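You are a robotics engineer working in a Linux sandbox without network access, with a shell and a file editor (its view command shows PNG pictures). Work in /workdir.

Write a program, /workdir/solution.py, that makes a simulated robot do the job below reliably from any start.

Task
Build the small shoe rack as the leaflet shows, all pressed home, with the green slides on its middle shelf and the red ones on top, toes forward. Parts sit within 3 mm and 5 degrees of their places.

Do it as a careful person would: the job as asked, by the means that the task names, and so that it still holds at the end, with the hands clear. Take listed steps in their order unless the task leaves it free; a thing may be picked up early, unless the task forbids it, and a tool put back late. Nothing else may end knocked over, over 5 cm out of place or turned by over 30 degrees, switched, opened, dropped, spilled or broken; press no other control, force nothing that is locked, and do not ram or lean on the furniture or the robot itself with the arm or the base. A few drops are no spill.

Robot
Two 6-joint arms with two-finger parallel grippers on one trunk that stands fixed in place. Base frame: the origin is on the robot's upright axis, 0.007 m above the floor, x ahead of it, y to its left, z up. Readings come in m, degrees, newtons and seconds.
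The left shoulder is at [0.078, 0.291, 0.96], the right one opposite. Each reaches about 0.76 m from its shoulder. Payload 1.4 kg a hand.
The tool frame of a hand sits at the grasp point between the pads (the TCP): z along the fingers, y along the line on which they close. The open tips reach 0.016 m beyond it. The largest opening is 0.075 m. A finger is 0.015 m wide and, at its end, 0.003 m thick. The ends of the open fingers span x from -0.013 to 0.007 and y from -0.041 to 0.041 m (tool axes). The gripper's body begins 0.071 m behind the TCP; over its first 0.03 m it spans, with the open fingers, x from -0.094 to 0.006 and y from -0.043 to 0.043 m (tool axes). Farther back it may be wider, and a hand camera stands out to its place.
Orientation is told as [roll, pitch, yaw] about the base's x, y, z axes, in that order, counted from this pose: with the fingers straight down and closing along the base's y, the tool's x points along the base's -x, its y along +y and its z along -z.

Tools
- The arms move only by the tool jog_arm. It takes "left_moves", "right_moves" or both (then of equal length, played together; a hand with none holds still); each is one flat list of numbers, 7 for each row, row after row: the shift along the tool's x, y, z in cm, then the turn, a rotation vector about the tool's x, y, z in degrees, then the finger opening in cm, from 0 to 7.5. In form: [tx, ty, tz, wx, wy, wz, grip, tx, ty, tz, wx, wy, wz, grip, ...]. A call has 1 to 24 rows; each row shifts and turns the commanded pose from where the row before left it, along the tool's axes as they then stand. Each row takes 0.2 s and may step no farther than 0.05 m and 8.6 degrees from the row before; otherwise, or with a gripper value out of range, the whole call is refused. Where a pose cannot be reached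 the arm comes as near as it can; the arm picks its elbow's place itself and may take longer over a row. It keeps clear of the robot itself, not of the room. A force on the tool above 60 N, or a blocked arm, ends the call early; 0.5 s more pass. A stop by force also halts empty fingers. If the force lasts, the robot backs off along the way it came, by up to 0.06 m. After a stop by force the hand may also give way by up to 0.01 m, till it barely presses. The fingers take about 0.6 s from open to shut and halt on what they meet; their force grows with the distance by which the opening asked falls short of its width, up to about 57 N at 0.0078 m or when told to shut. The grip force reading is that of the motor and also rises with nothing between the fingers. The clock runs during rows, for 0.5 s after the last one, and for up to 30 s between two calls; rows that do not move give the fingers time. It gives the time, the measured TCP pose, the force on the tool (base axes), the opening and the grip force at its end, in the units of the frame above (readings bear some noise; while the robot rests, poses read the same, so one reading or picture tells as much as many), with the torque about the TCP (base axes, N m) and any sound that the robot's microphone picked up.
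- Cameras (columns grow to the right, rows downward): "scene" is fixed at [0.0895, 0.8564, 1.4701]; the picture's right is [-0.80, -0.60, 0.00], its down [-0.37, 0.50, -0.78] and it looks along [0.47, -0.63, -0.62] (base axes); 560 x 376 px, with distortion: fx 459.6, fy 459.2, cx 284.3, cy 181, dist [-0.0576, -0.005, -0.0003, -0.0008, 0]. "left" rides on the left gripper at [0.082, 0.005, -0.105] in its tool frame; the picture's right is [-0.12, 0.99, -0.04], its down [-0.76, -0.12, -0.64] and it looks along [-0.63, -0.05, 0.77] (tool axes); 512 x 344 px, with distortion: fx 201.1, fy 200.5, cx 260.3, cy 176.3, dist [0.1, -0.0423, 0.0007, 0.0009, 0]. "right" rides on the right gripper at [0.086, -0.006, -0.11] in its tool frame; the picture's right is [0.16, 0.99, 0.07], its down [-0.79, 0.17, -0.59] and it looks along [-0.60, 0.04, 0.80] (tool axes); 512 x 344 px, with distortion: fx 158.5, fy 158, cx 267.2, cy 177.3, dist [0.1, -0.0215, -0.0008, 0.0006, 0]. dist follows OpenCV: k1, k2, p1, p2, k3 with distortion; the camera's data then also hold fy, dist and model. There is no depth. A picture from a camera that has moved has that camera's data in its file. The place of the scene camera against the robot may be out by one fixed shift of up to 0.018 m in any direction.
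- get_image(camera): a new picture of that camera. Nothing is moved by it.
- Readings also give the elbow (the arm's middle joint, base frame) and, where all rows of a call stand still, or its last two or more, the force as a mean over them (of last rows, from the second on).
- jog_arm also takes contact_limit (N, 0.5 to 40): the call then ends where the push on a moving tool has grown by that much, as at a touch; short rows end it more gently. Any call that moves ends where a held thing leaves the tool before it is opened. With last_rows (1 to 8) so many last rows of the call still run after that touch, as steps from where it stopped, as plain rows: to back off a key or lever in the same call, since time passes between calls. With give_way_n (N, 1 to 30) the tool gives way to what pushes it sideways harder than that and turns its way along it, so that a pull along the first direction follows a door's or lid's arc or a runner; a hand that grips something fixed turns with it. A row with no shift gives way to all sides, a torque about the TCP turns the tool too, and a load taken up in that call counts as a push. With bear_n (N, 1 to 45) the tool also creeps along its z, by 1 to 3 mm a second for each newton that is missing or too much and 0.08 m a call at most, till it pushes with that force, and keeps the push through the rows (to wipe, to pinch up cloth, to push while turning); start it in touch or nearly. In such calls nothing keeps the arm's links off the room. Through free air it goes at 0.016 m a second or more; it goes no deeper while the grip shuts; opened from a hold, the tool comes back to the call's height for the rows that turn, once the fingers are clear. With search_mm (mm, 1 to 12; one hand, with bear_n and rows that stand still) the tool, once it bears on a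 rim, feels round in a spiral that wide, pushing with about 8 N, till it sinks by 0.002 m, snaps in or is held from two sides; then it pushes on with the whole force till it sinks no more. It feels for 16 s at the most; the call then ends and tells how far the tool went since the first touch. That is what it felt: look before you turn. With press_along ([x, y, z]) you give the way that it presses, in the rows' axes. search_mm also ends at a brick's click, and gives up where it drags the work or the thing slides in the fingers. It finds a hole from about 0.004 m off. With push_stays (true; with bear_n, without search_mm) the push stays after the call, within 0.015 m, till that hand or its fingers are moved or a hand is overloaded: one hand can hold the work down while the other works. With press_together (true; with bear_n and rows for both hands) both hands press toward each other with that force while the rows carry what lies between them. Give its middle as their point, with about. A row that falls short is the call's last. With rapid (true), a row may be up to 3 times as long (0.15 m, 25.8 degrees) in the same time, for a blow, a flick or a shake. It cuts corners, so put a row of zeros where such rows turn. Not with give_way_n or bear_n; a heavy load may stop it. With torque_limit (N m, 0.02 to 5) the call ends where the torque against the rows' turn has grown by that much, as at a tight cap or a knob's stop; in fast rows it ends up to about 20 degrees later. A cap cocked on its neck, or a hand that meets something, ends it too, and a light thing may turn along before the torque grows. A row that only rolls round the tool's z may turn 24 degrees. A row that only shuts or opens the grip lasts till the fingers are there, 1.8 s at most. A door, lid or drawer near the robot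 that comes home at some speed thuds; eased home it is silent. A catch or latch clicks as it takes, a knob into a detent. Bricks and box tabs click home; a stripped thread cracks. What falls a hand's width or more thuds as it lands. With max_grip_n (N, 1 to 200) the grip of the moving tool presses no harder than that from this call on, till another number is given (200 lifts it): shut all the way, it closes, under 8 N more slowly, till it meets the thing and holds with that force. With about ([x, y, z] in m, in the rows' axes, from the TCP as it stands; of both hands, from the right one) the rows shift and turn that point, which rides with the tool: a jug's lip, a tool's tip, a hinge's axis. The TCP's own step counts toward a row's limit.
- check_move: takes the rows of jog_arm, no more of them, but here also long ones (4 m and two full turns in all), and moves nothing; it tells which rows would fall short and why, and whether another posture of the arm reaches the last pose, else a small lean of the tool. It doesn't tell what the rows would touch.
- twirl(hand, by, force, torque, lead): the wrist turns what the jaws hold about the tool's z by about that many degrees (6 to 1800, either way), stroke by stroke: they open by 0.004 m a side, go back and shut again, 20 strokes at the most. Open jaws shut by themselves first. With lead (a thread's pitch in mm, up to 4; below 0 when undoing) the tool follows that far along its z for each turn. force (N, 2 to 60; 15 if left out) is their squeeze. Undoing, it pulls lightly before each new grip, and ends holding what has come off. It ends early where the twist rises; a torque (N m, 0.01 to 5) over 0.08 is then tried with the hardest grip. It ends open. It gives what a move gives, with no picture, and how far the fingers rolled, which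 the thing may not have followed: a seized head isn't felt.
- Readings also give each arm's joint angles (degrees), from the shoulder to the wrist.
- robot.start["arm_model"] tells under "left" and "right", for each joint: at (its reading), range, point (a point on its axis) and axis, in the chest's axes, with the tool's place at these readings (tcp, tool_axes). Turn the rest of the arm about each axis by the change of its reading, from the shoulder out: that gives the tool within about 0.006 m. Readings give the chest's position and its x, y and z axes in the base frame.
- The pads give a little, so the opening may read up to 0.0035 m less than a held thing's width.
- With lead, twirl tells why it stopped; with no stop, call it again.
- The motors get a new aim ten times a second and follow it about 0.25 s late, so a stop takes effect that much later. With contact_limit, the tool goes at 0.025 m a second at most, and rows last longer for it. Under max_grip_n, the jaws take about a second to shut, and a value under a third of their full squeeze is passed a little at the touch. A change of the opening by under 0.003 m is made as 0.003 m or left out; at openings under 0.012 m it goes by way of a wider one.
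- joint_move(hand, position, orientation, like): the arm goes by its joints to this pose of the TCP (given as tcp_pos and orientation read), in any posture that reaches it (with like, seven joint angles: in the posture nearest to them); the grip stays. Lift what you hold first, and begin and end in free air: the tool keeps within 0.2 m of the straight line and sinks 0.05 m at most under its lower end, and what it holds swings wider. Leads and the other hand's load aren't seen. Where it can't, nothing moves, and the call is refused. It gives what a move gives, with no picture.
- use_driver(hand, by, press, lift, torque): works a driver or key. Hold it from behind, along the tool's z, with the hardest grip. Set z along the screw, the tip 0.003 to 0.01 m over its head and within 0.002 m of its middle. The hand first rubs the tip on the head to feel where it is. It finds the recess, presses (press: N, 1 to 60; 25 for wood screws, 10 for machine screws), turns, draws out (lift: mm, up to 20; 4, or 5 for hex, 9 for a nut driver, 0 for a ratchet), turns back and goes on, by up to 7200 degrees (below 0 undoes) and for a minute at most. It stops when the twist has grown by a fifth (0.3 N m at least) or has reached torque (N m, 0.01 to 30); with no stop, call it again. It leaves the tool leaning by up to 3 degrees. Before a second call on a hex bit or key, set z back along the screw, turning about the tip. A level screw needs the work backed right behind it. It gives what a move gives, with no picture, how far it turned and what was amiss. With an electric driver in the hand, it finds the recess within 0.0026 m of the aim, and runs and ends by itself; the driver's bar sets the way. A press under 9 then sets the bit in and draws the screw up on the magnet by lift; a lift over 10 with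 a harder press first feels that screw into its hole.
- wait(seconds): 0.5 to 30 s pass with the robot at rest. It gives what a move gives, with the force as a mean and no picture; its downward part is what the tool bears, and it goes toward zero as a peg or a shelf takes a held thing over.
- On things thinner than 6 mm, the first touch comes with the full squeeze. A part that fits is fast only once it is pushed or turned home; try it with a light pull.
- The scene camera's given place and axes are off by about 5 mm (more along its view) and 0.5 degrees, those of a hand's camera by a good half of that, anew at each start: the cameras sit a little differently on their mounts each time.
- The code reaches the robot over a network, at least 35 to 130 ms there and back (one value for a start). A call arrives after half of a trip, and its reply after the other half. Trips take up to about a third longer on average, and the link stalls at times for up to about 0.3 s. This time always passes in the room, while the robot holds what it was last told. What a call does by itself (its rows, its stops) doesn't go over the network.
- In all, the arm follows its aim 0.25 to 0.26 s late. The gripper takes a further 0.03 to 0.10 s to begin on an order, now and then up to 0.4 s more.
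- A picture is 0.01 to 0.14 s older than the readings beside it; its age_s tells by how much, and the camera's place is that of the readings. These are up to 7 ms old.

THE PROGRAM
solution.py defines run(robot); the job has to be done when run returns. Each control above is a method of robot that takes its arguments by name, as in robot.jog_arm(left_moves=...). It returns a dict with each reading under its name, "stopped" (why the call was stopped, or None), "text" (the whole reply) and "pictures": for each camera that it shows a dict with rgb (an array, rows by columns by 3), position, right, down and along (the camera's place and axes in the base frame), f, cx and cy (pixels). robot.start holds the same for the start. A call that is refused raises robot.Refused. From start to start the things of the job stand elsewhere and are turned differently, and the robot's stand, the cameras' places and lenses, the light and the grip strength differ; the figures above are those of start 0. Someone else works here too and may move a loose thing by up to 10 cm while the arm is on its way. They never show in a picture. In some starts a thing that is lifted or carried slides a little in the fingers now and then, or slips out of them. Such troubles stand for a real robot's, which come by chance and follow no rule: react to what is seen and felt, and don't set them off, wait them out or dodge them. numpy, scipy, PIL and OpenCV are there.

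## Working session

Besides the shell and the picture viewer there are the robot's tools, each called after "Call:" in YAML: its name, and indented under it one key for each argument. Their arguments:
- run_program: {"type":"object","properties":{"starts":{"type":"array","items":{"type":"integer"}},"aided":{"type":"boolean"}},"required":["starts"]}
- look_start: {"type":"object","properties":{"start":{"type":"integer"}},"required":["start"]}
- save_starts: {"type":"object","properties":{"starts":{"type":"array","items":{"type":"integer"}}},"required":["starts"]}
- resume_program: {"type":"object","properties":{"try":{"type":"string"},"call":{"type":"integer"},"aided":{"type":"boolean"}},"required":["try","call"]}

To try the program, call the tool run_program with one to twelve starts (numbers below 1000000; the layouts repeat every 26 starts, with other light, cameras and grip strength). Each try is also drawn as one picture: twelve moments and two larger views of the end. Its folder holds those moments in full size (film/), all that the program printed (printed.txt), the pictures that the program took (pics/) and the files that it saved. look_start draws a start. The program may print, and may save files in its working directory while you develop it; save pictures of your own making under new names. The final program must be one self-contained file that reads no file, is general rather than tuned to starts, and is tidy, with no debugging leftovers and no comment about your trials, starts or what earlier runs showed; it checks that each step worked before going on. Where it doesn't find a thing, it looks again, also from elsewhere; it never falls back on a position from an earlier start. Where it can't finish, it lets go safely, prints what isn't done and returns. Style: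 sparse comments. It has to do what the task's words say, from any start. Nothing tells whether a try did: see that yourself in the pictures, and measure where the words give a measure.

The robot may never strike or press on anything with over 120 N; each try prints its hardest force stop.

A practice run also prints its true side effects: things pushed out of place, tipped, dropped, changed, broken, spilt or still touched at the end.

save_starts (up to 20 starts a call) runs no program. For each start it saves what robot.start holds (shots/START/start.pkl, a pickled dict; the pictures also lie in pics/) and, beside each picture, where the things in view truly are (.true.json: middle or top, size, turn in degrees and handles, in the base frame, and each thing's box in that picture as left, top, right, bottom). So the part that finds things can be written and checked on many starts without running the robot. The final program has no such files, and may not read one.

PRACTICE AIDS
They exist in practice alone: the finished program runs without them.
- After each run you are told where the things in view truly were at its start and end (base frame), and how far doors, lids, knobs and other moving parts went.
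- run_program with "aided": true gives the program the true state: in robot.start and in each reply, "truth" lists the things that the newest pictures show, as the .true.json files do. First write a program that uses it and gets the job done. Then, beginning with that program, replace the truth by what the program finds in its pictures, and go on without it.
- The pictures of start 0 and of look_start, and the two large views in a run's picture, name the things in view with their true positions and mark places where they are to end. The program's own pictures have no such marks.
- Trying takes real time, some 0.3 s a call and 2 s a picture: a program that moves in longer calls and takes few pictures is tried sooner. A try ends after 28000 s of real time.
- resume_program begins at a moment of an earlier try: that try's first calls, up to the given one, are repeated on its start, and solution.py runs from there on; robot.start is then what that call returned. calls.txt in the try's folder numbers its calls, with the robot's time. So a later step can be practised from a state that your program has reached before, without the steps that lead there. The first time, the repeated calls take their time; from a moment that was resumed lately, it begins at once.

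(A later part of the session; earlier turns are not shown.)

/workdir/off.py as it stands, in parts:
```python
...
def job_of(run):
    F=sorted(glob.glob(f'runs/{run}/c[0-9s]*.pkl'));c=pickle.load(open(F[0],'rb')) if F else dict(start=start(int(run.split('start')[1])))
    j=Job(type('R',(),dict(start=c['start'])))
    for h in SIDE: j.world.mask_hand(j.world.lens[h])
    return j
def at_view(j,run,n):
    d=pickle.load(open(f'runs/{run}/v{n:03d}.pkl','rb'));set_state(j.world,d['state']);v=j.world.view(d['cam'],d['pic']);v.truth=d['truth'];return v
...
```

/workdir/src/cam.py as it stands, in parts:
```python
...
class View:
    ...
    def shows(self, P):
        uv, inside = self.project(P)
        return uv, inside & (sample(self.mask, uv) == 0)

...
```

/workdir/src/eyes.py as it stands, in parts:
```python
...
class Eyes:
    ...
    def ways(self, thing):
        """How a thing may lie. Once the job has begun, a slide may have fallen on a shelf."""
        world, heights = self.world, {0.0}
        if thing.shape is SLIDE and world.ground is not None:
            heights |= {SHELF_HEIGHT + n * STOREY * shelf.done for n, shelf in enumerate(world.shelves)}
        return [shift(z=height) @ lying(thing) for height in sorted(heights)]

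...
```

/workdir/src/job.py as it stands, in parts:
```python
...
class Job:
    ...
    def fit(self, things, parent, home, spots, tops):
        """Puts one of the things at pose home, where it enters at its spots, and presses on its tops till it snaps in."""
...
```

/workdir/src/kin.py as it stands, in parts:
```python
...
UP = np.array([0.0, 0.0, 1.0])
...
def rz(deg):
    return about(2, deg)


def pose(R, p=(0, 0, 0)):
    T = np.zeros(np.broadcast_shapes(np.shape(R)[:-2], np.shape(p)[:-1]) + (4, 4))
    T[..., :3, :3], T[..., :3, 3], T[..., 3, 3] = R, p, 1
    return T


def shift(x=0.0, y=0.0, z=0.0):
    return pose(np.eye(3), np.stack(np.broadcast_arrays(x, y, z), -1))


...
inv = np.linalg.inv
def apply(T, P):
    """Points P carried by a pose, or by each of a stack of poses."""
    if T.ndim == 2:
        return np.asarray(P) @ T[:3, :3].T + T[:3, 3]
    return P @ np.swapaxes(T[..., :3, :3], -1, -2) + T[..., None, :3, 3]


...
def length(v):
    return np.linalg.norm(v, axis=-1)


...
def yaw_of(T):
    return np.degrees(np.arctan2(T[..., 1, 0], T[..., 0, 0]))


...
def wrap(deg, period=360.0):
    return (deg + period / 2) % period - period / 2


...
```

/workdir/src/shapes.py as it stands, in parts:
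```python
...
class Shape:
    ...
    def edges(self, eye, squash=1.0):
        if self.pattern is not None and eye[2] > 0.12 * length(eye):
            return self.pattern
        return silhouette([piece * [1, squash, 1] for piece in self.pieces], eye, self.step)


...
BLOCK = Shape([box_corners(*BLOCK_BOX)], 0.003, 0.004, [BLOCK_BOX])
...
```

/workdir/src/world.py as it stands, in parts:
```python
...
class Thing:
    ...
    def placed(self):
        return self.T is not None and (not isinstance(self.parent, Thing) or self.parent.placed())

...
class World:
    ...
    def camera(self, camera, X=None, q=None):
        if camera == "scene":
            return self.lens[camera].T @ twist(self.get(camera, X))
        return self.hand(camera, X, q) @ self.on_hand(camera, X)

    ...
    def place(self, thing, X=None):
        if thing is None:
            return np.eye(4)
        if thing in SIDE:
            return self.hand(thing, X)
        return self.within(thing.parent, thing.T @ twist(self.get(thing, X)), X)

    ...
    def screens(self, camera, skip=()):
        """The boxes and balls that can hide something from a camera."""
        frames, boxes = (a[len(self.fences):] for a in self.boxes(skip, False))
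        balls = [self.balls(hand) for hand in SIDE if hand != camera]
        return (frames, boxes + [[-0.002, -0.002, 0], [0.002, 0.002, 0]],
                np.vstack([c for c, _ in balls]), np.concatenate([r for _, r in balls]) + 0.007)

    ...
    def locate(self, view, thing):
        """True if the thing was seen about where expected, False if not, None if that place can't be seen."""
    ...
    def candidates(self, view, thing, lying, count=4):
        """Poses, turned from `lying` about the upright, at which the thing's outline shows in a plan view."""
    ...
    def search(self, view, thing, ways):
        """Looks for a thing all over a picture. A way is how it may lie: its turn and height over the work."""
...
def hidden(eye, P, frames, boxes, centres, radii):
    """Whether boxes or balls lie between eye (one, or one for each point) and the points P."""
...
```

```bash
cd /workdir; cut -c1-220 runs/054_start206/log.txt | head -40; cat sheet.py; python sheet.py 054_start206 0 1 2 3 4 5 6 7 8
```

```text
[   12 #7]   view 1 scene sh0(539,1.00,0.1) sh1(232,0.97,0.1) S:sh2=False S:tu3=False gr4(124,0.95,0.3) gr5(102,0.89,0.5) re6(145,1.00,0.2)
[   12 #7]   view 2 left sh1(585,0.99,1.9) sh0(362,0.99,0.7) S:sh2=391,0.98 S:tu3=False gr4(111,0.92,0.9) !re7(24,0.44,0.4) S:re7=54,0.89
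[   12 #7]   view 3 right sh1(571,0.99,1.4) sh2(472,0.99,0.4) sh0(92,0.98,0.5) S:tu3=False re7(105,0.85,1.0)
[   25 #12]   view 4 scene sh0(535,1.00,0.1) sh1(250,0.97,0.1) sh2(69,0.93,0.1) S:tu3=False gr4(119,0.92,0.2) gr5(120,0.89,0.2) re6(144,0.99,0.2)
[   25 #12]   view 5 left sh2(420,0.99,1.4) sh1(284,1.00,0.4) S:tu3=False gr5(79,0.71,0.9) re7(104,0.94,0.4)
[   25 #12]   view 6 right sh1(584,0.99,1.3) sh0(434,0.86,0.3) sh2(105,0.96,0.5) S:tu3=False gr4(70,0.92,0.4) re6(73,0.92,0.8)
[   37 #17]   view 7 scene sh0(534,1.00,0.1) sh1(241,0.97,0.1) sh2(65,0.92,0.2) S:tu3=False gr4(119,0.92,0.1) gr5(122,0.90,0.1) re6(141,0.97,0.1)
[   37 #17]   view 8 left sh1(583,1.00,0.3) sh0(513,1.00,0.3) sh2(148,0.99,0.4) S:tu3=False gr4(87,0.85,0.4) re6(103,0.87,0.3)
[   37 #17]   view 9 right sh2(441,1.00,0.5) sh1(405,0.99,0.9) S:tu3=False gr5(69,0.83,1.0) re7(120,0.95,0.5)
[   50 #22]   view 10 scene sh0(536,1.00,0.1) sh1(208,0.98,0.1) sh2(89,0.92,0.2) S:tu3=False gr4(120,0.92,0.1) gr5(116,0.87,0.1) re6(144,0.99,0.1) re7(118,0.99,0.2)
[   50 #22]   view 11 left sh1(435,0.98,0.9) sh2(440,0.92,0.7) S:tu3=False gr5(74,0.90,1.1) re7(73,0.94,0.4)
[   50 #22]   view 12 right sh1(481,0.93,0.3) sh2(393,0.93,0.7) !sh0(75,0.57,0.6) !sh0(76,0.58,0.6) S:sh0=False S:tu3=False !gr4(36,0.48,0.3) S:gr4=False !re6(41,0.59,0.7) S:re6=False
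[   60 #26]   view 13 scene sh0(533,1.00,0.1) sh1(99,0.95,0.2) S:tu3=False gr4(121,0.93,0.1) gr5(93,0.88,0.1) re6(145,1.00,0.0)
[   60 #26]   view 14 left sh0(590,1.00,1.9) sh2(506,0.88,0.6) sh1(359,0.94,0.2) S:tu3=False gr4(41,0.95,0.6) re6(110,0.92,0.4) re7(80,0.91,0.3)
[   60 #26]   view 15 right sh1(482,0.94,0.6) sh2(394,0.94,0.5) sh0(80,0.61,0.6) S:tu3=False !gr4(30,0.40,0.4) S:gr4=False !re6(38,0.56,0.6) S:re6=False
[   70 #30]   view 16 scene sh0(536,1.00,0.1) sh1(216,0.98,0.1) sh2(91,0.93,0.2) S:tu3=False gr4(118,0.91,0.1) gr5(116,0.87,0.1) re6(144,0.99,0.1) re7(118,0.99,0.2)
[   70 #30]   view 17 left S:tu3=False
[   70 #30]   view 18 right sh1(493,0.96,0.2) sh2(397,0.94,0.3) sh0(84,0.64,0.3) S:tu3=False !gr4(34,0.45,0.5) S:gr4=False re6(46,0.68,0.6)
[   70 #30] Traceback (most recent call last):
  File "solution.py", line 2409, in run
    job = dev_job(robot)
  File "solution.py", line 2383, in dev_job
    job = Job(robot); job.eyes.survey(); flush()
                      ~~~~~~~~~~~~~~~^^
  File "solution.py", line 1489, in survey
    raise Trouble("not found: " + (", ".join(missing) or "a clear view of the shelves"))
<run_path>.Trouble: not found: tube block, tube

import sys,cv2,numpy as np,glob
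ims=[];cols=2;W=800
for a in sys.argv[1:]:
    if a.startswith('c='): cols=int(a[2:]);W=1600//cols
    elif 'start' in a: d='runs/'+a
    else: ims.append(cv2.imread('%s/o%03d.jpg'%(d,int(a))))
ims=[cv2.resize(i,(W,W*344//512),interpolation=cv2.INTER_AREA) for i in ims];ims+=[ims[0]*0]*(-len(ims)%cols)
cv2.imwrite('v/a.png',np.vstack([np.hstack(ims[i:i+cols]) for i in range(0,len(ims),cols)]))[ WARN:0@0.009] global loadsave.cpp:275 findDecoder imread_('runs/054_start206/o000.jpg'): can't open/read file: check file path/integrity
Traceback (most recent call last):
  File "/workdir/sheet.py", line 7, in <module>
    ims=[cv2.resize(i,(W,W*344//512),interpolation=cv2.INTER_AREA) for i in ims];ims+=[ims[0]*0]*(-len(ims)%cols)
         ~~~~~~~~~~^^^^^^^^^^^^^^^^^^^^^^^^^^^^^^^^^^^^^^^^^^^^^^^
cv2.error: OpenCV(4.12.0) /io/opencv/modules/imgproc/src/resize.cpp:4208: error: (-215:Assertion failed) !ssize.empty() in function 'resize'
```

View /workdir/v/a.png

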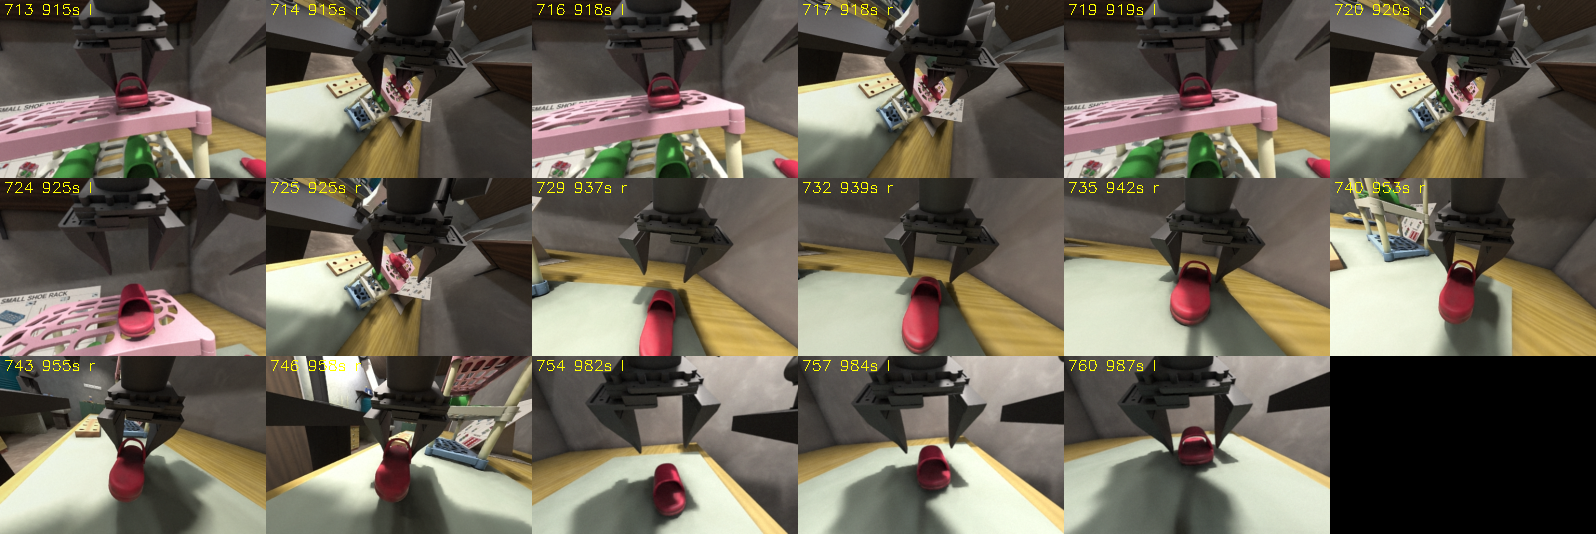

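```bash
cd /workdir && python sheet.py c=3 054_start206 1 2 3 4 5 6 7 8 9 11 14 17
```

```text
(no output)
```

View /workdir/v/a.png

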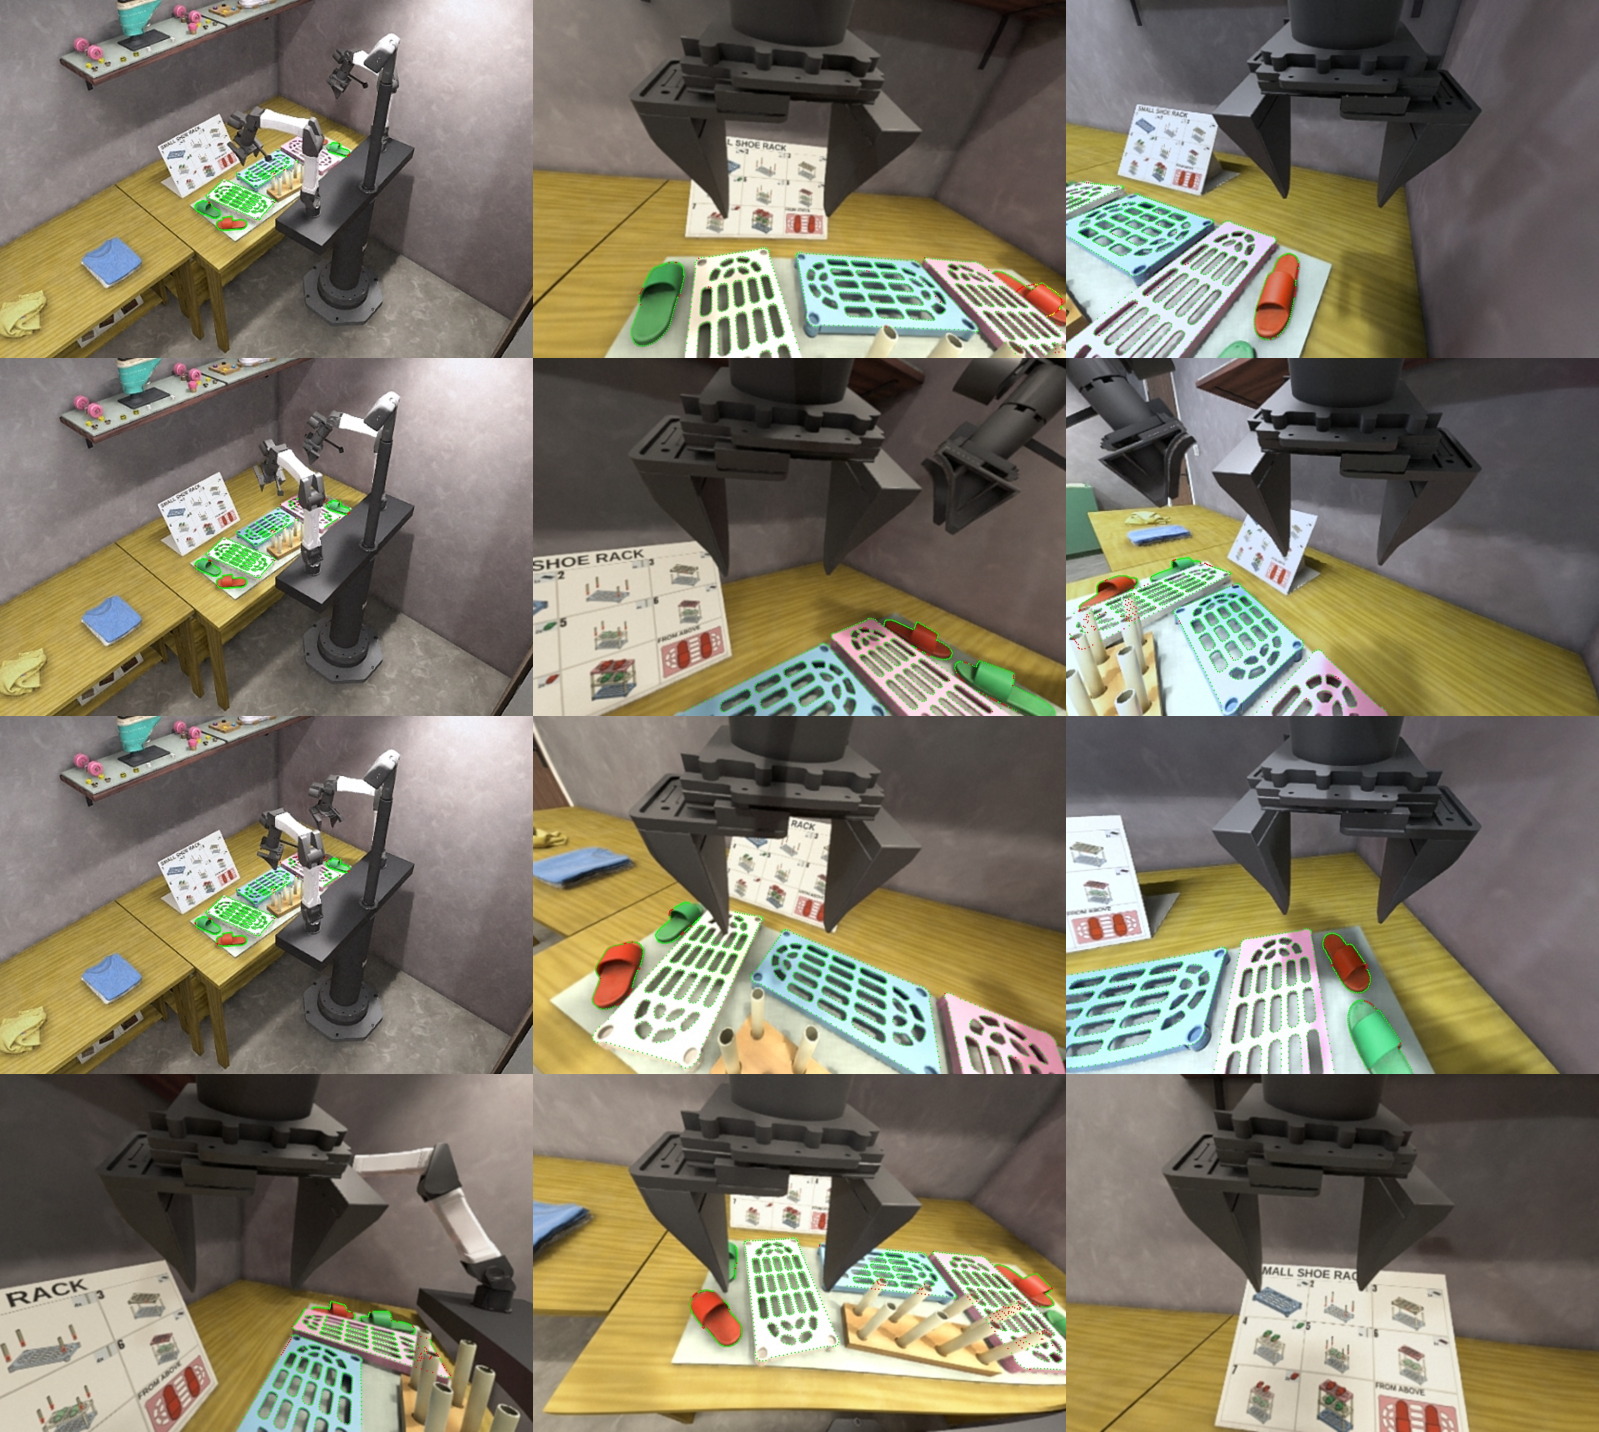

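```bash
cd /workdir && cat src/devhooks.py | head -80; grep -n "BLOCK" src/shapes.py; ls runs/*/v001.pkl | wc -l; ls *.py | tr '\n' ' '
```

```text
# ---- dev only
import sys, pickle, time, traceback, copy
np.set_printoptions(precision=4, suppress=True, linewidth=200)
LOG = dict(t=0.0, n=0, truth=[], views=[], calls=[], moves=[])
def log(*a, uv=None):
    if uv: uv[0].uv = uv[1]; return
    if a[0] != '  view': flush()
    print('[%5.0f #%d]' % (LOG['t'], len(LOG['calls'])), *a, file=open('log.txt', 'a'))
def mm(v): return (np.asarray(v) * 1000).round(1)
def pd(T): d = untwist(T); return '%s %s' % (mm(d[:3]), np.degrees(d[3:]).round(2))
class Spy:
    def __init__(s, r): s.r = r; s.start = r.start; s.Refused = r.Refused; LOG['truth'] = r.start.get('truth') or []; 
    def jog_arm(s, **k):
        r = s.r.jog_arm(**k); LOG['t'] = r['time']
        ex = [l for l in r['text'].split('\n') if not l.startswith(('left_', 'right_', 'time', 'chest', 'stops so', 'stopped')) and 'joints allow' not in l]
        if ex or r['stopped']: log('ROBOT', r['stopped'], ex)
        LOG['calls'].append({a: b for a, b in r.items() if a not in ('pictures', 'truth', 'text')})
        return r
    def joint_move(s, **k):
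        try: r = s.r.joint_move(**k)
        except s.Refused as e: log('ROBOT refused', e); LOG['calls'].append(k); raise
        LOG['t'] = r['time']; LOG['calls'].append({a: b for a, b in r.items() if a not in ('pictures', 'truth', 'text')})
        if r['stopped']: log('ROBOT', r['stopped'])
        return r
    def get_image(s, **k):
        r = s.r.get_image(**k); LOG['truth'] = r.get('truth') or []; LOG['calls'].append(k); return r
def state(w):
    ix = lambda p: w.things.index(p) if isinstance(p, Thing) else p
    return dict(x=w.x.copy(), P=w.P.copy(), q=dict(w.q), width=dict(w.width), fences=list(w.fences), ground=getattr(w, 'ground', None), shelves=[ix(t) for t in w.shelves],
                things=[(t.name, t.colour, ix(t.parent), t.T, t.done) for t in w.things], girth=[t.girth for t in w.things])
def flush():
    for v in LOG['views']:
        im = cv2.resize(v.rgb, None, fx=2, fy=2, interpolation=cv2.INTER_CUBIC)
        for ok, f in v.drawn:
            for u, m in zip(f.uv, f.met): cv2.circle(im, tuple(int(a) for a in u * 2 + 1), 1, ((0, 255, 0) if ok else (255, 255, 0)) if m else (255, 0, 0), -1)
        cv2.imwrite('o%03d.jpg' % v.n, (im if v.camera == 'scene' else im[::-1, ::-1])[..., ::-1])
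        log('  view', v.n, v.camera, ' '.join(v.notes))
    LOG['views'] = []
def hook():
    ov, om, ol, os_, osend = World.view, World.match, World.locate, World.search, Arms.send
    def view(w, camera, picture):
        any(u.notes for u in LOG['views']) and flush(); v = ov(w, camera, picture); LOG['n'] += 1; v.n = LOG['n']; v.drawn = []; v.notes = []; LOG['views'].append(v)
        pickle.dump(dict(cam=camera, pic=picture, state=state(w), truth=LOG['truth'], t=LOG['t'], call=len(LOG['calls'])), open('v%03d.pkl' % v.n, 'wb'))
        return v
    def match(w, v, t): w.last = om(w, v, t); return w.last
    def locate(w, v, t, *a, **k):
        r = ol(w, v, t, *a, **k); f = w.last
        if f and hasattr(v, 'notes'):
            v.notes.append('%s%s%d(%d,%.2f,%.1f)' % ('' if r else '!', t.name[:2] if 'block' not in t.name else 'BL', w.things.index(t), f.count, f.share, getattr(f, 'surprise', 0)))
            if f.count: v.drawn.append((r, f))
        return r
    def search(w, v, t, *a, **k):
        r = os_(w, v, t, *a, **k)
        if hasattr(v, 'notes'):
            v.notes.append('S:%s%d=%s' % (t.name[:2], w.things.index(t), r and '%d,%.2f' % (t.fit.count, t.fit.share)))
            if r: v.drawn.append((r, t.fit))
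        return r
    def send(a, paths, *r, **k):
        flush(); a0, q0 = dict(a.aim), dict(a.world.q)
        try: osend(a, paths, *r, **k)
        finally: LOG['moves'] += [(h, sys._getframe(1).f_code.co_name, a0[h], q0[h], a.aim[h], a.world.q[h], np.array(p), a.force[h], LOG['t']) for h, p in paths.items()]
    World.view, World.match, World.locate, World.search, Arms.send = view, match, locate, search, send
def compare(w, truth):
    out = []
    for t in w.known():
        T = w.place(t); c = apply(T, t.shape.middle * w.size)
        o = [u for u in truth if t.name in u['name'] and ('block' in t.name) == ('block' in u['name'])]
        if o and t.shape is not TUBE:
            u = min(o, key=lambda u: length(c - u['centre']))
            out.append('%s %s %.1f' % (t.name[:3], mm(c - u['centre']).round(0), wrap(yaw_of(T) - u['yaw'], 360 if t.shape is SLIDE else 180)))
    return ' | '.join(out)

def set_state(w, d):
    th = lambda p: w.things[p] if isinstance(p, int) else p
    w.x, w.P, w.q, w.width, w.fences, w.ground = d['x'].copy(), d['P'].copy(), dict(d['q']), dict(d['width']), list(d['fences']), d['ground']
    w.shelves = [th(i) for i in d['shelves']]
    for t, (t.name, t.colour, p, t.T, t.done) in zip(w.things, d['things']): t.parent = th(p)
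    for t, g in zip(w.things, d.get('girth') or [SLIDE_WIDTH * w.size if t.shape is SLIDE else 0.016 for t in w.things]): t.girth = g
12:BLOCK_HALF, BLOCK_HEIGHT = np.array([0.13, 0.042]), 0.026
13:BLOCK_HOLES = np.array([[x, y, 0.006] for x in (-0.105, -0.035, 0.035, 0.105) for y in (-0.024, 0.024)])
116:BLOCK_BOX = [[*-BLOCK_HALF, 0], [*BLOCK_HALF, BLOCK_HEIGHT]]
122:BLOCK = Shape([box_corners(*BLOCK_BOX)], 0.003, 0.004, [BLOCK_BOX])
20
build.py dev.py drop.py e.py ed.py final_050.py hl.py mock.py mv.py off.py pics.py ps.py sheet.py solution.py t1.py t10.py t11.py t12.py t13.py t14.py t15.py t16.py t17.py t18.py t19.py t2.py t20.py t21.py t22.py t23.py t24.py t25.py t26.py t27.py t28.py t29.py t3.py t30.py t31.py t32.py t33.py t34.py t35.py t36.py t37.py t38.py t39.py t4.py t40.py t41.py t42.py t43.py t44.py t45.py t46.py t47.py t48.py t49.py t5.py t50.py t51.py t6.py t7.py t8.py t9.py tr.py unused.py x1.py x2.py x3.py x4.py x5.py x5_tail.py 
```

```bash
cd /workdir && cat src/cam.py; sed -n 1,60p src/shapes.py; cat t51.py | head -20
```

```text
# ---------------------------------------------------------------- pictures

TINTS = {"blue": (-0.6, 0.3, 1.0), "cream": (0.6, 0.3, 0.1), "pink": (0.9, -0.6, 0.4),
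         "green": (-0.8, 1.4, -0.6), "red": (1.0, -0.9, -0.1), "wood": (0.8, 0.4, -1.2), "pale": (0.2, 0.4, 0.4)}
VIVID, IVORY = ("green", "red"), np.float32([0.61, 0.6, 0.518])


class View:
    """One picture, its lens and the camera's pose as the robot reports it."""

    def __init__(self, camera, picture):
        self.camera = camera
        self.rgb = np.ascontiguousarray(picture["rgb"], np.uint8)
        self.h, self.w = self.rgb.shape[:2]
        u, _, vt = np.linalg.svd(np.array([picture["right"], picture["down"], picture["along"]], float).T)
        self.T = pose(u @ vt, picture["position"])
        self.f = np.float32([picture["f"], picture.get("fy", picture["f"])])
        self.c = np.float32([picture["cx"], picture["cy"]])
        self.dist = [float(k) for k in picture.get("dist", np.zeros(5))]
        self.soft = cv2.GaussianBlur(self.rgb.astype(np.float32), (0, 0), 0.6)
        self.mask = np.zeros((self.h, self.w), np.uint8)
        self.glare = cv2.erode(np.uint8(np.median(self.soft, 2) > 248), None)
        r = np.linspace(0, 3, 600)
        bent = self.bend(r, 0 * r, r * r)[0]
        self.rim = float(r[np.argmax(np.r_[np.diff(bent) < 0.002, True])] ** 2)

    def bend(self, x, y, r2):
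        k1, k2, p1, p2, k3 = self.dist
        k = 1 + r2 * (k1 + r2 * (k2 + r2 * k3))
        return x * k + 2 * p1 * x * y + p2 * (r2 + 2 * x * x), y * k + p1 * (r2 + 2 * y * y) + 2 * p2 * x * y

    def project(self, P):
        """Pixels of points (camera axes) and whether they lie in the picture."""
        z = np.maximum(P[..., 2], 1e-3)
        x, y = np.clip(P[..., 0] / z, -9, 9), np.clip(P[..., 1] / z, -9, 9)
        r2 = x * x + y * y
        u, v = self.bend(x, y, np.minimum(r2, self.rim))
        u, v = u * self.f[0] + self.c[0], v * self.f[1] + self.c[1]
        inside = (u > 3) & (v > 3) & (u < self.w - 4) & (v < self.h - 4)
        return np.stack([u, v], -1), inside & (z > 0.01) & (r2 < 0.9 * self.rim)

    def cover(self, pieces, margin=4):
        for piece in pieces:
            cv2.fillConvexPoly(self.mask, cv2.convexHull(np.int32(self.project(piece)[0])), 255)
        self.mask = cv2.dilate(self.mask, None, iterations=margin)

    def shows(self, P):
        uv, inside = self.project(P)
        return uv, inside & (sample(self.mask, uv) == 0)

    def tinted(self, colour):
        """How much of a colour each pixel has; for a vivid one, whatever the shade. With no colour: less shade, more hue."""
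        if colour is None:
            return 2 * self.soft - 1.4 * (self.soft @ IVORY)[..., None] * IVORY
        image = self.soft @ np.float32(TINTS[colour if colour in VIVID or self.glare.mean() < 0.1 else "pale"])
        return 300 * image / (self.soft.sum(2) + 30) if colour in VIVID else image


def sample(image, uv):
    flat = np.asarray(uv, np.float32).reshape(-1, 2)
    n = len(flat)
    grid = np.zeros((n + -n % 512 or 512, 2), np.float32)
    grid[:n] = flat
    out = cv2.remap(image, grid.reshape(-1, 512, 2), None, cv2.INTER_LINEAR, borderMode=cv2.BORDER_REPLICATE)
    return out.reshape(len(grid), -1)[:n].reshape(uv.shape[:-1] + image.shape[2:])


def edge_frame(view, T, edges):
    """Pixels of edge points, outward normals there, and how a shift of each point moves it along its normal."""
    P = apply(T, edges[:, :3])
    uv = view.project(P)[0]
    flow = (view.project(P[:, None] + 1e-4 * T[:3, :3].T)[0] - uv[:, None]) / 1e-4
    along = unit(np.einsum("ni,nij->nj", edges[:, 3:6], flow))
    normal = np.stack([along[:, 1], -along[:, 0]], 1)
    slope = np.einsum("nij,nj->ni", flow, normal)
    way = np.where((slope * edges[:, 6:9]).sum(1) < 0, -1, 1)[:, None]
    return uv, normal * way, slope * way


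def find_edges(image, uv, normal, reach, floor):
    """Offset along each normal to where a one-channel image falls most, or a colour image changes most."""
    reach = reach[:, None]
    most = np.ceil(reach.max()) + 1.5
    steps = np.arange(-most, most + 0.1, 0.5)
    line, aside = uv[:, None] + steps[:, None] * normal[:, None], (normal[:, ::-1] * [0.8, -0.8])[:, None]
    profile = (sample(image, line + aside) + sample(image, line - aside)) / 2
    fall = profile[:, :-2] - profile[:, 2:]
    if fall.ndim == 3:
        fall = length(fall)
    a, b, c, at = fall[:, :-2], fall[:, 1:-1], fall[:, 2:], steps[2:-2]
    merit = b * ((b >= a) & (b > c) & (np.abs(at) <= reach)) * (1 - 0.6 * (at / reach) ** 2)
    i, k = np.arange(len(uv)), merit.argmax(1)
    a, b, c = a[i, k], b[i, k], c[i, k]
    offset = at[k] + 0.25 * (a - c) / np.minimum(a - 2 * b + c, -1e-6)
    found = (merit[i, k] > 0) & (b > floor)
    return np.where(found, offset, 0), found * np.clip(b / (3 * floor), 0, 1)


def contrast(view, image, poses, pairs):
    """For each pose, how plainly the inner points of the pairs stand out from the outer ones."""
    uv, ok = view.shows(apply(np.float32(poses), pairs))
    inner, outer = np.split(sample(image, uv), 2, 1)
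    if image.ndim == 3:
        merit = np.tanh(length(inner - outer) / 40) - 0.2
    else:
        merit = np.tanh((inner - outer) / (0.15 * np.abs(inner) + 8))
    return (merit * np.logical_and(*np.split(ok, 2, 1))).mean(1)


def likely_shifts(view, image, T, spread, blur, edges, inset, rng):
    """The few shifts of pose T, drawn from its spread, that suit the picture best."""
    edges = edges[rng.permutation(len(edges))[:140]]
    pairs = np.float32(np.vstack([edges[:, :3] + way * inset * edges[:, 6:9] for way in (-1, 1)]))
    root = np.linalg.cholesky(spread).T

    def merit(Z):
        return contrast(view, image, T @ twist(Z @ root), pairs) - 0.004 * (Z * Z).sum(1)

    Z = np.vstack([np.zeros(6), 1.3 * rng.normal(size=(int(np.clip(200 * blur ** 2, 80, 3000)), 6))])
    score = merit(Z)
    keep = int(np.clip(5 * blur, 3, 24))
    for step in np.geomspace(0.5, min(0.25, 0.2 / blur), 3 if blur < 1 else 6):
        Z = Z[np.argsort(-score)[:keep]]
        tries = Z[:, None] + step * rng.normal(size=(len(Z), 30, 6)) * (np.arange(30) > 0)[:, None]
        score = merit(tries.reshape(-1, 6)).reshape(len(Z), -1)
        Z, score = tries[np.arange(len(Z)), score.argmax(1)], score.max(1)
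        keep = max(3, keep * 3 // 4)
    return Z[np.argsort(-score)[:1 if blur < 1 else 3]] @ root


class Fit:
    """A shift of pose T that puts a shape's edges on the picture's, its information, and the share of edges met."""

    EDGE_NOISE, SHARED_NOISE, FAINTEST = 0.5, 0.1, 2.5

    def __init__(self, view, image, T, spread, visible_edges, start, coarse=False):
        self.count, self.share, self.washed_out = 0, 0.0, 0.0
        # Two further unknowns: how far blur moves every edge, and how much of a thin wall counts to the top.
        prior = np.diag([0.0] * 6 + [1 / 0.25 ** 2, 1 / 0.2 ** 2])
        prior[:6, :6] = inv(spread)
        usual = np.r_[np.zeros(7), 0.25]
        x = np.r_[start, usual[6:]]
        for reach in (5, 3.5, 2.5, 1.5, 1.5):
            at = T @ twist(x)
            edges = visible_edges(at)
            if len(edges) < 12:
                return
            uv, normal, slope = edge_frame(view, at, edges)
            span = np.clip((slope * edges[:, 6:9]).sum(1) * 0.008, 1.5, reach)
            offset, weight = find_edges(image, uv, normal, span, self.FAINTEST)
            if coarse:
                offset += 0.3 + find_edges(view.soft, uv + (offset[:, None] + 0.3) * normal, normal, 0 * span + 1.5, self.FAINTEST)[0]
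            wall = np.maximum(-slope[:, 2] * edges[:, 9], 0)
            J = np.c_[slope @ rot(x[3:6]).T, np.cross(edges[:, :3], slope), np.ones(len(uv)), wall * np.exp(-(wall / 3) ** 2)]
            offset -= J[:, 6:] @ x[6:]
            step, noise = np.zeros(8), self.EDGE_NOISE ** 2 + len(uv) * self.SHARED_NOISE ** 2
            for width in (1.0, 0.5, 0.3, 0.25):
                w = weight / (1 + ((offset - J @ step) / max(reach * width, 0.6)) ** 2) ** 2 / noise
                info = J.T @ (J * w[:, None]) + prior
                step = np.linalg.solve(info, J.T @ (w * offset) - prior @ (x - usual))
            x += step
        met = (weight > 0) & (np.abs(offset - J @ step) < np.maximum(0.0005 * length(slope), 0.8))
        telling = met | (sample(view.glare, uv) == 0)
        self.edges, self.met, self.washed_out = edges[telling], met[telling], 1 - telling.mean()
        self.count, self.share = met.sum(), met.sum() / (0.9 * telling + 0.1).sum()
        log(uv=(self, uv[telling]))
        self.shift, self.spread, self.pose = x[:6], inv(info)[:6, :6], T @ twist(x)
        self.surprise = np.sqrt(x[:6] @ prior[:6, :6] @ x[:6])


# ---------------------------------------------------------------- shapes, at their nominal size

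SHELF_HALF, SHELF_HEIGHT, PLATE, SKIRT = np.array([0.1476, 0.0726]), 0.030, 0.004, 0.019
BOSS_AT, BOSS_RADIUS, SOCKET_DEPTH = np.array([0.1376, 0.0625]), 0.0124, 0.012
CORNERS = np.array([[-1, 1, 0], [1, 1, 0], [-1, -1, 0], [1, -1, 0]]) * np.r_[BOSS_AT, 0]
SLOT_PITCH, RIM_AT = np.array([0.0564, 0.0255]), 0.0659
HUBS = np.array([[-0.0868, 0, 0], [0.0868, 0, 0]])
TUBE_RADIUS, TUBE_LENGTH = 0.008, 0.127
STOREY = TUBE_LENGTH + SHELF_HEIGHT - 2 * SOCKET_DEPTH
BLOCK_HALF, BLOCK_HEIGHT = np.array([0.13, 0.042]), 0.026
BLOCK_HOLES = np.array([[x, y, 0.006] for x in (-0.105, -0.035, 0.035, 0.105) for y in (-0.024, 0.024)])
SLIDE_HALF, SLIDE_WIDTH, SLIDE_HEIGHT, SOLE, STRAP = 0.0675, 0.056, 0.0505, 0.015, (-0.0038, 0.0376)
SLIDE_AT, SLIDE_SPOTS = 0.056, np.array([[-0.03, 0, 0], [0.03, 0, 0]])


def ring(radius, z, n=24):
    a = np.linspace(0, 2 * np.pi, n, endpoint=False)
    return np.stack([radius * np.cos(a), radius * np.sin(a), np.full(n, z)], 1)


def box_corners(low, high):
    return np.array(list(itertools.product(*zip(low, high))), float)


def silhouette(pieces, eye, step):
    """Outline of convex pieces seen from eye. Rows: point, tangent, outward direction, wall depth."""
    ahead = unit(np.vstack(pieces).mean(0) - eye)
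    across = np.linalg.svd(ahead[None])[2][1:]

    def flat(P):
        return np.float32(1000 * (P - eye) @ across.T / np.maximum((P - eye) @ ahead, 1e-3)[:, None])

    hulls = [piece[cv2.convexHull(flat(piece), returnPoints=False)[:, 0]] for piece in pieces]
    rows = []
    for hull in hulls:
        sides = np.roll(hull, -1, 0) - hull
        run = np.r_[0, np.cumsum(length(np.cross(sides, unit(hull - eye))))]
        at = np.interp(np.arange(step / 2, run[-1], step), run, np.arange(len(run)))
        k = at.astype(int)
        P = hull[k] + (at - k)[:, None] * sides[k]
        out = unit(np.cross(sides[k], P - eye))
        out *= np.sign((out * (P - hull.mean(0))).sum(1))[:, None]
        keep = np.ones(len(P), bool)
        for other in (flat(h) for h in hulls if h is not hull):
            a, b = flat(P + 0.0005 * out)[:, None] - other, np.roll(other, -1, 0) - other
            turn = a[..., 0] * b[:, 1] - a[..., 1] * b[:, 0]
            keep &= (turn > 0).any(1) & (turn < 0).any(1)
        rows.append(np.c_[P, unit(sides[k]), out, np.zeros(len(P))][keep])
    return np.vstack(rows)


def shelf_pattern():
    """Edges of a shelf's top face, in the rows of silhouette."""
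    rows = []

    def line(a, b, out, n, wall=PLATE):
        rows.extend([*np.add(a, t * np.subtract(b, a)), *out, wall] for t in (np.arange(n) + 0.5) / n)

from off import *
E=[]
for d in sorted(sum((glob.glob(f'runs/{r}_start*') for r in sys.argv[1:]),[])):
    run=d[5:];j=job_of(run);w=j.world;want=False;last=0;out=[]
    for l in open(d+'/log.txt'):
        if 'STEP' in l: tube='a tube' in l
        if ' view ' in l: last=int(l.split('view')[1].split()[0])
        if '> watch' in l and tube: want=True
        if want and '] seen' in l:
            want=False
            f=f'{d}/v{last:03d}.pkl'
            if not os.path.exists(f): continue
            D=pickle.load(open(f,'rb'));set_state(w,D['state']);t=next((t for t in w.tubes if t.parent in SIDE),None)
            C=[np.array(x['centre']) for x in D['truth'] or [] if x['name']=='short tube'];B=[x['centre'] for x in D['truth'] or [] if 'blue' in x['name']]
            if not t or not C or not B: continue
            m=apply(w.place(t),TUBE_LENGTH/2*w.size*UP)-apply(w.place(w.shelves[0]),-SHELF_HEIGHT/2*w.size*UP)+B[0]
            c=min(C,key=lambda c:length(c-m))
            if length(c-m)<.04: E.append((1000*(m-c)[2],run,last))
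E.sort();print(len(E),np.percentile([e[0] for e in E],[1,10,50,90,99]).round(1));print([(round(e[0],1),)+e[1:] for e in E[:4]+E[-6:]])
```

```bash
cd /workdir && cat off.py; for r in runs/05[34]_start*; do echo -n "${r#runs/} "; grep -o "view [0-9]* [a-z]* .*S:tu3=[0-9][0-9,.]*" $r/log.txt | head -1 | sed 's/ sh.*S:tu3//; s/ S:sh.*S:tu3//'; echo; done | grep .; for r in runs/04[6-9]_start*; do echo -n "${r#runs/} "; grep -o "view [0-9]* [a-z]* .*S:tu3=[0-9][0-9,.]*" $r/log.txt | head -1 | sed 's/ sh.*S:tu3//; s/ S:sh.*S:tu3//'; echo; done | grep view
```

```text
"""Offline replay helpers."""
import os,sys
os.environ['MODS']='kin shapes cam world arms hunt eyes plan job devhooks';os.environ['OMP_NUM_THREADS']=os.environ['OPENBLAS_NUM_THREADS']='1'
exec(open('/workdir/dev.py').read())
def log(*a,uv=None):
    if uv: uv[0].uv=uv[1]
    else: print(*a)
def job_of(run):
    F=sorted(glob.glob(f'runs/{run}/c[0-9s]*.pkl'));c=pickle.load(open(F[0],'rb')) if F else dict(start=start(int(run.split('start')[1])))
    j=Job(type('R',(),dict(start=c['start'])))
    for h in SIDE: j.world.mask_hand(j.world.lens[h])
    return j
def at_view(j,run,n):
    d=pickle.load(open(f'runs/{run}/v{n:03d}.pkl','rb'));set_state(j.world,d['state']);v=j.world.view(d['cam'],d['pic']);v.truth=d['truth'];return v
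def overlay(w,v,things=None,k=2,fits=()):
    im=cv2.resize(v.rgb,None,fx=k,fy=k,interpolation=cv2.INTER_CUBIC)
    for t in (w.known() if things is None else things):
        T=scaled(inv(w.camera(v.camera))@w.place(t),1/w.size);uv,ok=v.project(apply(T,t.shape.edges(inv(T)[:3,3])[:,:3]))
        for u in uv[ok]: cv2.circle(im,tuple(int(a) for a in (u+.5)*k),0 if k<3 else 1,(255,0,255),-1)
    for f in fits:
        if f and f.count:
            for u,m in zip(f.uv,f.met): cv2.circle(im,tuple(int(a) for a in (u+.5)*k),1,(0,255,0) if m else (255,0,0),-1)
    cv2.drawContours(im,[c*k for c in cv2.findContours(v.mask,cv2.RETR_LIST,cv2.CHAIN_APPROX_SIMPLE)[0]],-1,(255,255,0))
    return im if v.camera=='scene' else im[::-1,::-1]
def crop(w,v,th,size=400,extra=None,fit=None):
    T=scaled(inv(w.camera(v.camera))@w.place(th),1/w.size);uv,ok=v.project(apply(T,th.shape.edges(inv(T)[:3,3])[:,:3]))
    c=((uv.min(0)+uv.max(0))/2);r=np.ptp(uv,axis=0).max()*.62;k=size/2/r
    im=cv2.warpAffine(v.rgb,np.array([[k,0,size/2-k*c[0]],[0,k,size/2-k*c[1]]]),(size,size),flags=cv2.INTER_CUBIC)
    im=np.uint8(255*(im/255)**.7)
    if fit is None:
        for u in uv[ok]: cv2.circle(im,tuple(int(round(a)) for a in (u-c)*k+size/2),1,(255,0,255),-1)
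    elif fit and fit.count:
        for u,m in zip(fit.uv,fit.met): cv2.circle(im,tuple(int(round(a)) for a in (u-c)*k+size/2),1,(0,0,255) if m else (255,0,255),-1)
    return im if v.camera=='scene' else im[::-1,::-1]
def tile(ims,c=4):
    ims=list(ims)+[ims[0]*0]*(-len(ims)%c);cv2.imwrite('v/a.png',np.vstack([np.hstack(ims[i:i+c]) for i in range(0,len(ims),c)])[...,::-1])
def tour_view(j,d):
    set_state(j.world,d['state']);v=j.world.view(d['cam'],d['pic']);v.truth=d['truth'];return v
053_start195 view 2 left=461,0.92
053_start196 view 1 scene=582,0.86
053_start197 
053_start198 view 4 scene=407,0.82
053_start199 
053_start200 
053_start201 view 3 right=443,0.81
053_start202 view 3 right=690,0.89
053_start219 
053_start223 
054_start203 
054_start204 
054_start205 
054_start206 
054_start207 
054_start234 
054_start235 
054_start236 view 5 left=596,0.92
054_start237 view 2 left=651,0.92
054_start238 
046_start161 view 2 left=716,0.92
046_start164 view 2 left=724,0.94
046_start166 view 3 right=270,0.89
047_start169 view 2 left=500,0.86
047_start170 view 3 right=650,0.85
047_start172 view 5 left=556,0.90
047_start176 view 3 right=660,0.85
048_start176 view 3 right=674,0.87
048_start179 view 2 left=527,0.95
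048_start181 view 2 left=699,0.93
048_start182 view 1 scene=468,0.81
048_start184 view 2 left=491,0.88
049_start176 view 3 right=660,0.85
049_start192 view 11 left=443,0.90
049_start193 view 11 left=503,0.88
049_start194 view 1 scene=388,0.85
```

```bash
cd /workdir && cat > t52.py <<'E'
from off import *
import re
def log(*a,uv=None): pass
tot=[];runs=sys.argv[1:] or [d[5:] for d in sorted(glob.glob('runs/05[34]_start*'))]
for run in runs:
    d='runs/'+run
    try: j=job_of(run)
    except Exception as e: print(run,'nostart');continue
    w=j.world;out=[];B=None
    N=18 if '206' in run else 9
    for n in range(1,N+1):
        D=pickle.load(open(f'{d}/v{n:03d}.pkl','rb'));B=B or next((t for t in D['truth'] if 'block' in t['name']),None)
    for n in range(1,N+1):
        v=at_view(j,run,n);w.block.T=None
        for s in w.shelves:
            if s.placed(): w.locate(v,s)
        T=pose(rz(B['yaw']),[*B['centre'][:2],w.floor]);P=apply(T,BLOCK.edges(9*UP)[:,:3]*w.size)
        vis=(v.shows(apply(inv(w.camera(v.camera)),P))[1]&~hidden(w.camera(v.camera)[:3,3],P,*w.screens(v.camera))).mean()
        if vis<.3: out.append('.');continue
        C=w.candidates(v,w.block,shift(z=w.floor))
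        k=[i for i,c in enumerate(C) if abs((inv(T)@c)[0,3])<.06 and abs((inv(T)@c)[1,3])<.03 and abs(wrap(yaw_of(c)-B['yaw'],180))<9]
        t0=time.time();r=w.search(v,w.block,j.eyes.ways(w.block))
        bad=r and length(w.place(w.block)[:2,3]-B['centre'][:2])>.035
        out.append('%s%d:%.1f/%s/%s'%(v.camera[0],n,vis,k[0] if k else '-','BAD' if bad else '%.2f'%w.block.fit.share if r else '-'));tot.append((vis,bool(k),r,bad,time.time()-t0))
    print(run,*out,flush=True)
tot=np.array(tot,float)
for a,b in((.3,.6),(.6,.85),(.85,2)): m=(tot[:,0]>=a)&(tot[:,0]<b);print(a,m.sum(),tot[m,1:].mean(0).round(2))
E
ls shots | tr '\n' ' '; ls runs/054_start206/*.pkl | head -3
```

```text
0 1 10 11 12 13 14 15 16 17 18 19 2 20 21 22 23 24 25 26 27 28 29 3 30 31 32 33 34 35 36 37 38 39 4 5 55 6 7 8 9 runs/054_start206/calls.pkl
runs/054_start206/moves.pkl
runs/054_start206/v001.pkl
```

Call:
save_starts:
  starts: [206]

```text
shots/206: start.pkl, pics/000_scene.true.json, pics/000_right.true.json, pics/000_left.true.json
```

```bash
cd /workdir && time python t52.py 2>&1 | cut -c1-250
```

```text
053_start195 s1:0.6/-/- l2:0.5/-/- r3:0.6/-/- s4:0.6/-/- . r6:0.7/2/- s7:0.6/-/- l8:0.5/-/- r9:0.4/-/-
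053_start196 s1:1.0/0/0.86 l2:0.7/-/- r3:0.8/0/0.88 s4:0.4/-/- l5:1.0/0/0.92 . s7:0.6/2/- l8:0.3/-/- r9:1.0/0/0.85
053_start197 s1:1.0/0/0.92 l2:1.0/0/0.89 r3:0.4/-/- s4:1.0/0/0.91 l5:0.4/-/- r6:0.9/0/0.91 s7:1.0/0/0.93 l8:1.0/0/0.84 .
053_start198 . l2:0.4/-/- r3:0.5/-/- s4:0.9/0/0.81 l5:0.3/-/- . . . r9:0.5/1/0.86
053_start199 s1:1.0/0/0.92 l2:0.4/-/- . s4:1.0/0/0.93 . r6:0.4/-/- s7:1.0/0/0.93 l8:0.5/-/- .
053_start200 . l2:0.4/-/- r3:0.5/-/- s4:1.0/0/0.81 . r6:0.8/-/- s7:0.9/0/0.83 l8:0.4/-/- r9:0.4/-/-
053_start201 . l2:0.7/-/- r3:1.0/0/0.81 s4:0.7/0/0.88 l5:1.0/0/0.85 . s7:0.3/1/- l8:0.5/-/- r9:0.9/0/0.86
053_start202 s1:0.9/-/- l2:0.9/-/- r3:1.0/0/0.92 s4:1.0/-/- l5:1.0/0/0.86 r6:0.6/1/0.90 s7:1.0/-/- l8:0.6/2/0.90 r9:1.0/0/0.88
053_start219 s1:1.0/3/0.84 l2:0.4/-/- . s4:1.0/0/0.85 . r6:0.3/-/- s7:1.0/-/- l8:0.5/-/- .
053_start223 s1:0.7/0/0.92 l2:1.0/0/0.86 r3:0.7/-/- s4:1.0/0/0.93 . r6:1.0/0/0.84 s7:0.9/0/0.94 l8:1.0/0/- r9:0.4/-/-
054_start203 s1:0.5/0/- . . s4:0.5/0/0.89 . r6:0.3/-/- s7:0.5/0/0.84 . .
054_start204 s1:0.9/0/0.87 l2:0.7/0/0.85 . s4:0.9/0/0.88 . r6:0.7/0/0.92 s7:0.9/0/0.87 l8:0.8/0/0.80 .
054_start205 s1:0.9/0/BAD l2:1.0/0/0.92 r3:0.4/-/- s4:1.0/0/0.91 l5:0.6/0/0.82 r6:0.7/0/0.85 s7:1.0/0/0.92 l8:1.0/0/0.88 r9:0.4/-/-
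054_start206 s1:0.6/-/- . . s4:0.6/-/- . r6:0.6/-/- s7:0.6/-/- l8:0.3/-/- . s10:0.6/-/- l11:0.4/-/- r12:1.0/-/- s13:0.6/-/- l14:1.0/-/- r15:1.0/-/- s16:0.5/-/- . r18:1.0/-/-
054_start207 s1:0.7/-/- l2:0.6/1/0.95 r3:0.6/-/- s4:1.0/-/- . r6:1.0/-/- s7:1.0/-/- l8:0.7/0/0.92 r9:0.4/-/-
054_start234 s1:1.0/0/0.87 l2:0.4/-/- r3:0.7/1/0.84 s4:1.0/0/0.86 . r6:0.6/2/- s7:1.0/0/0.87 l8:0.6/2/0.86 r9:0.5/-/-
054_start235 s1:0.4/0/0.89 l2:1.0/2/0.92 r3:1.0/0/0.83 s4:1.0/0/0.85 l5:1.0/0/0.85 r6:0.8/0/- s7:1.0/0/0.87 l8:1.0/0/0.87 r9:1.0/0/0.85
054_start236 s1:1.0/0/- l2:0.7/-/- r3:0.7/-/- s4:1.0/0/- l5:0.7/0/0.92 r6:0.4/-/- s7:1.0/0/- l8:0.6/0/0.87 r9:0.7/0/0.90
054_start237 s1:1.0/-/- l2:0.9/0/0.93 r3:0.4/-/- s4:1.0/-/- . r6:1.0/0/0.89 s7:1.0/-/- l8:0.9/0/0.88 r9:0.4/-/-
054_start238 s1:1.0/0/0.83 l2:1.0/0/0.90 r3:1.0/0/0.92 s4:1.0/0/0.83 l5:1.0/0/0.86 r6:0.9/0/0.90 s7:1.0/0/0.82 l8:1.0/0/0.89 r9:1.0/0/0.94
0.3 44 [0.16 0.09 0.   0.93]
0.6 35 [0.57 0.49 0.   0.93]
0.85 76 [0.8  0.75 0.01 1.18]
real	3m47.149s
user	3m46.175s
sys	0m4.160s
```

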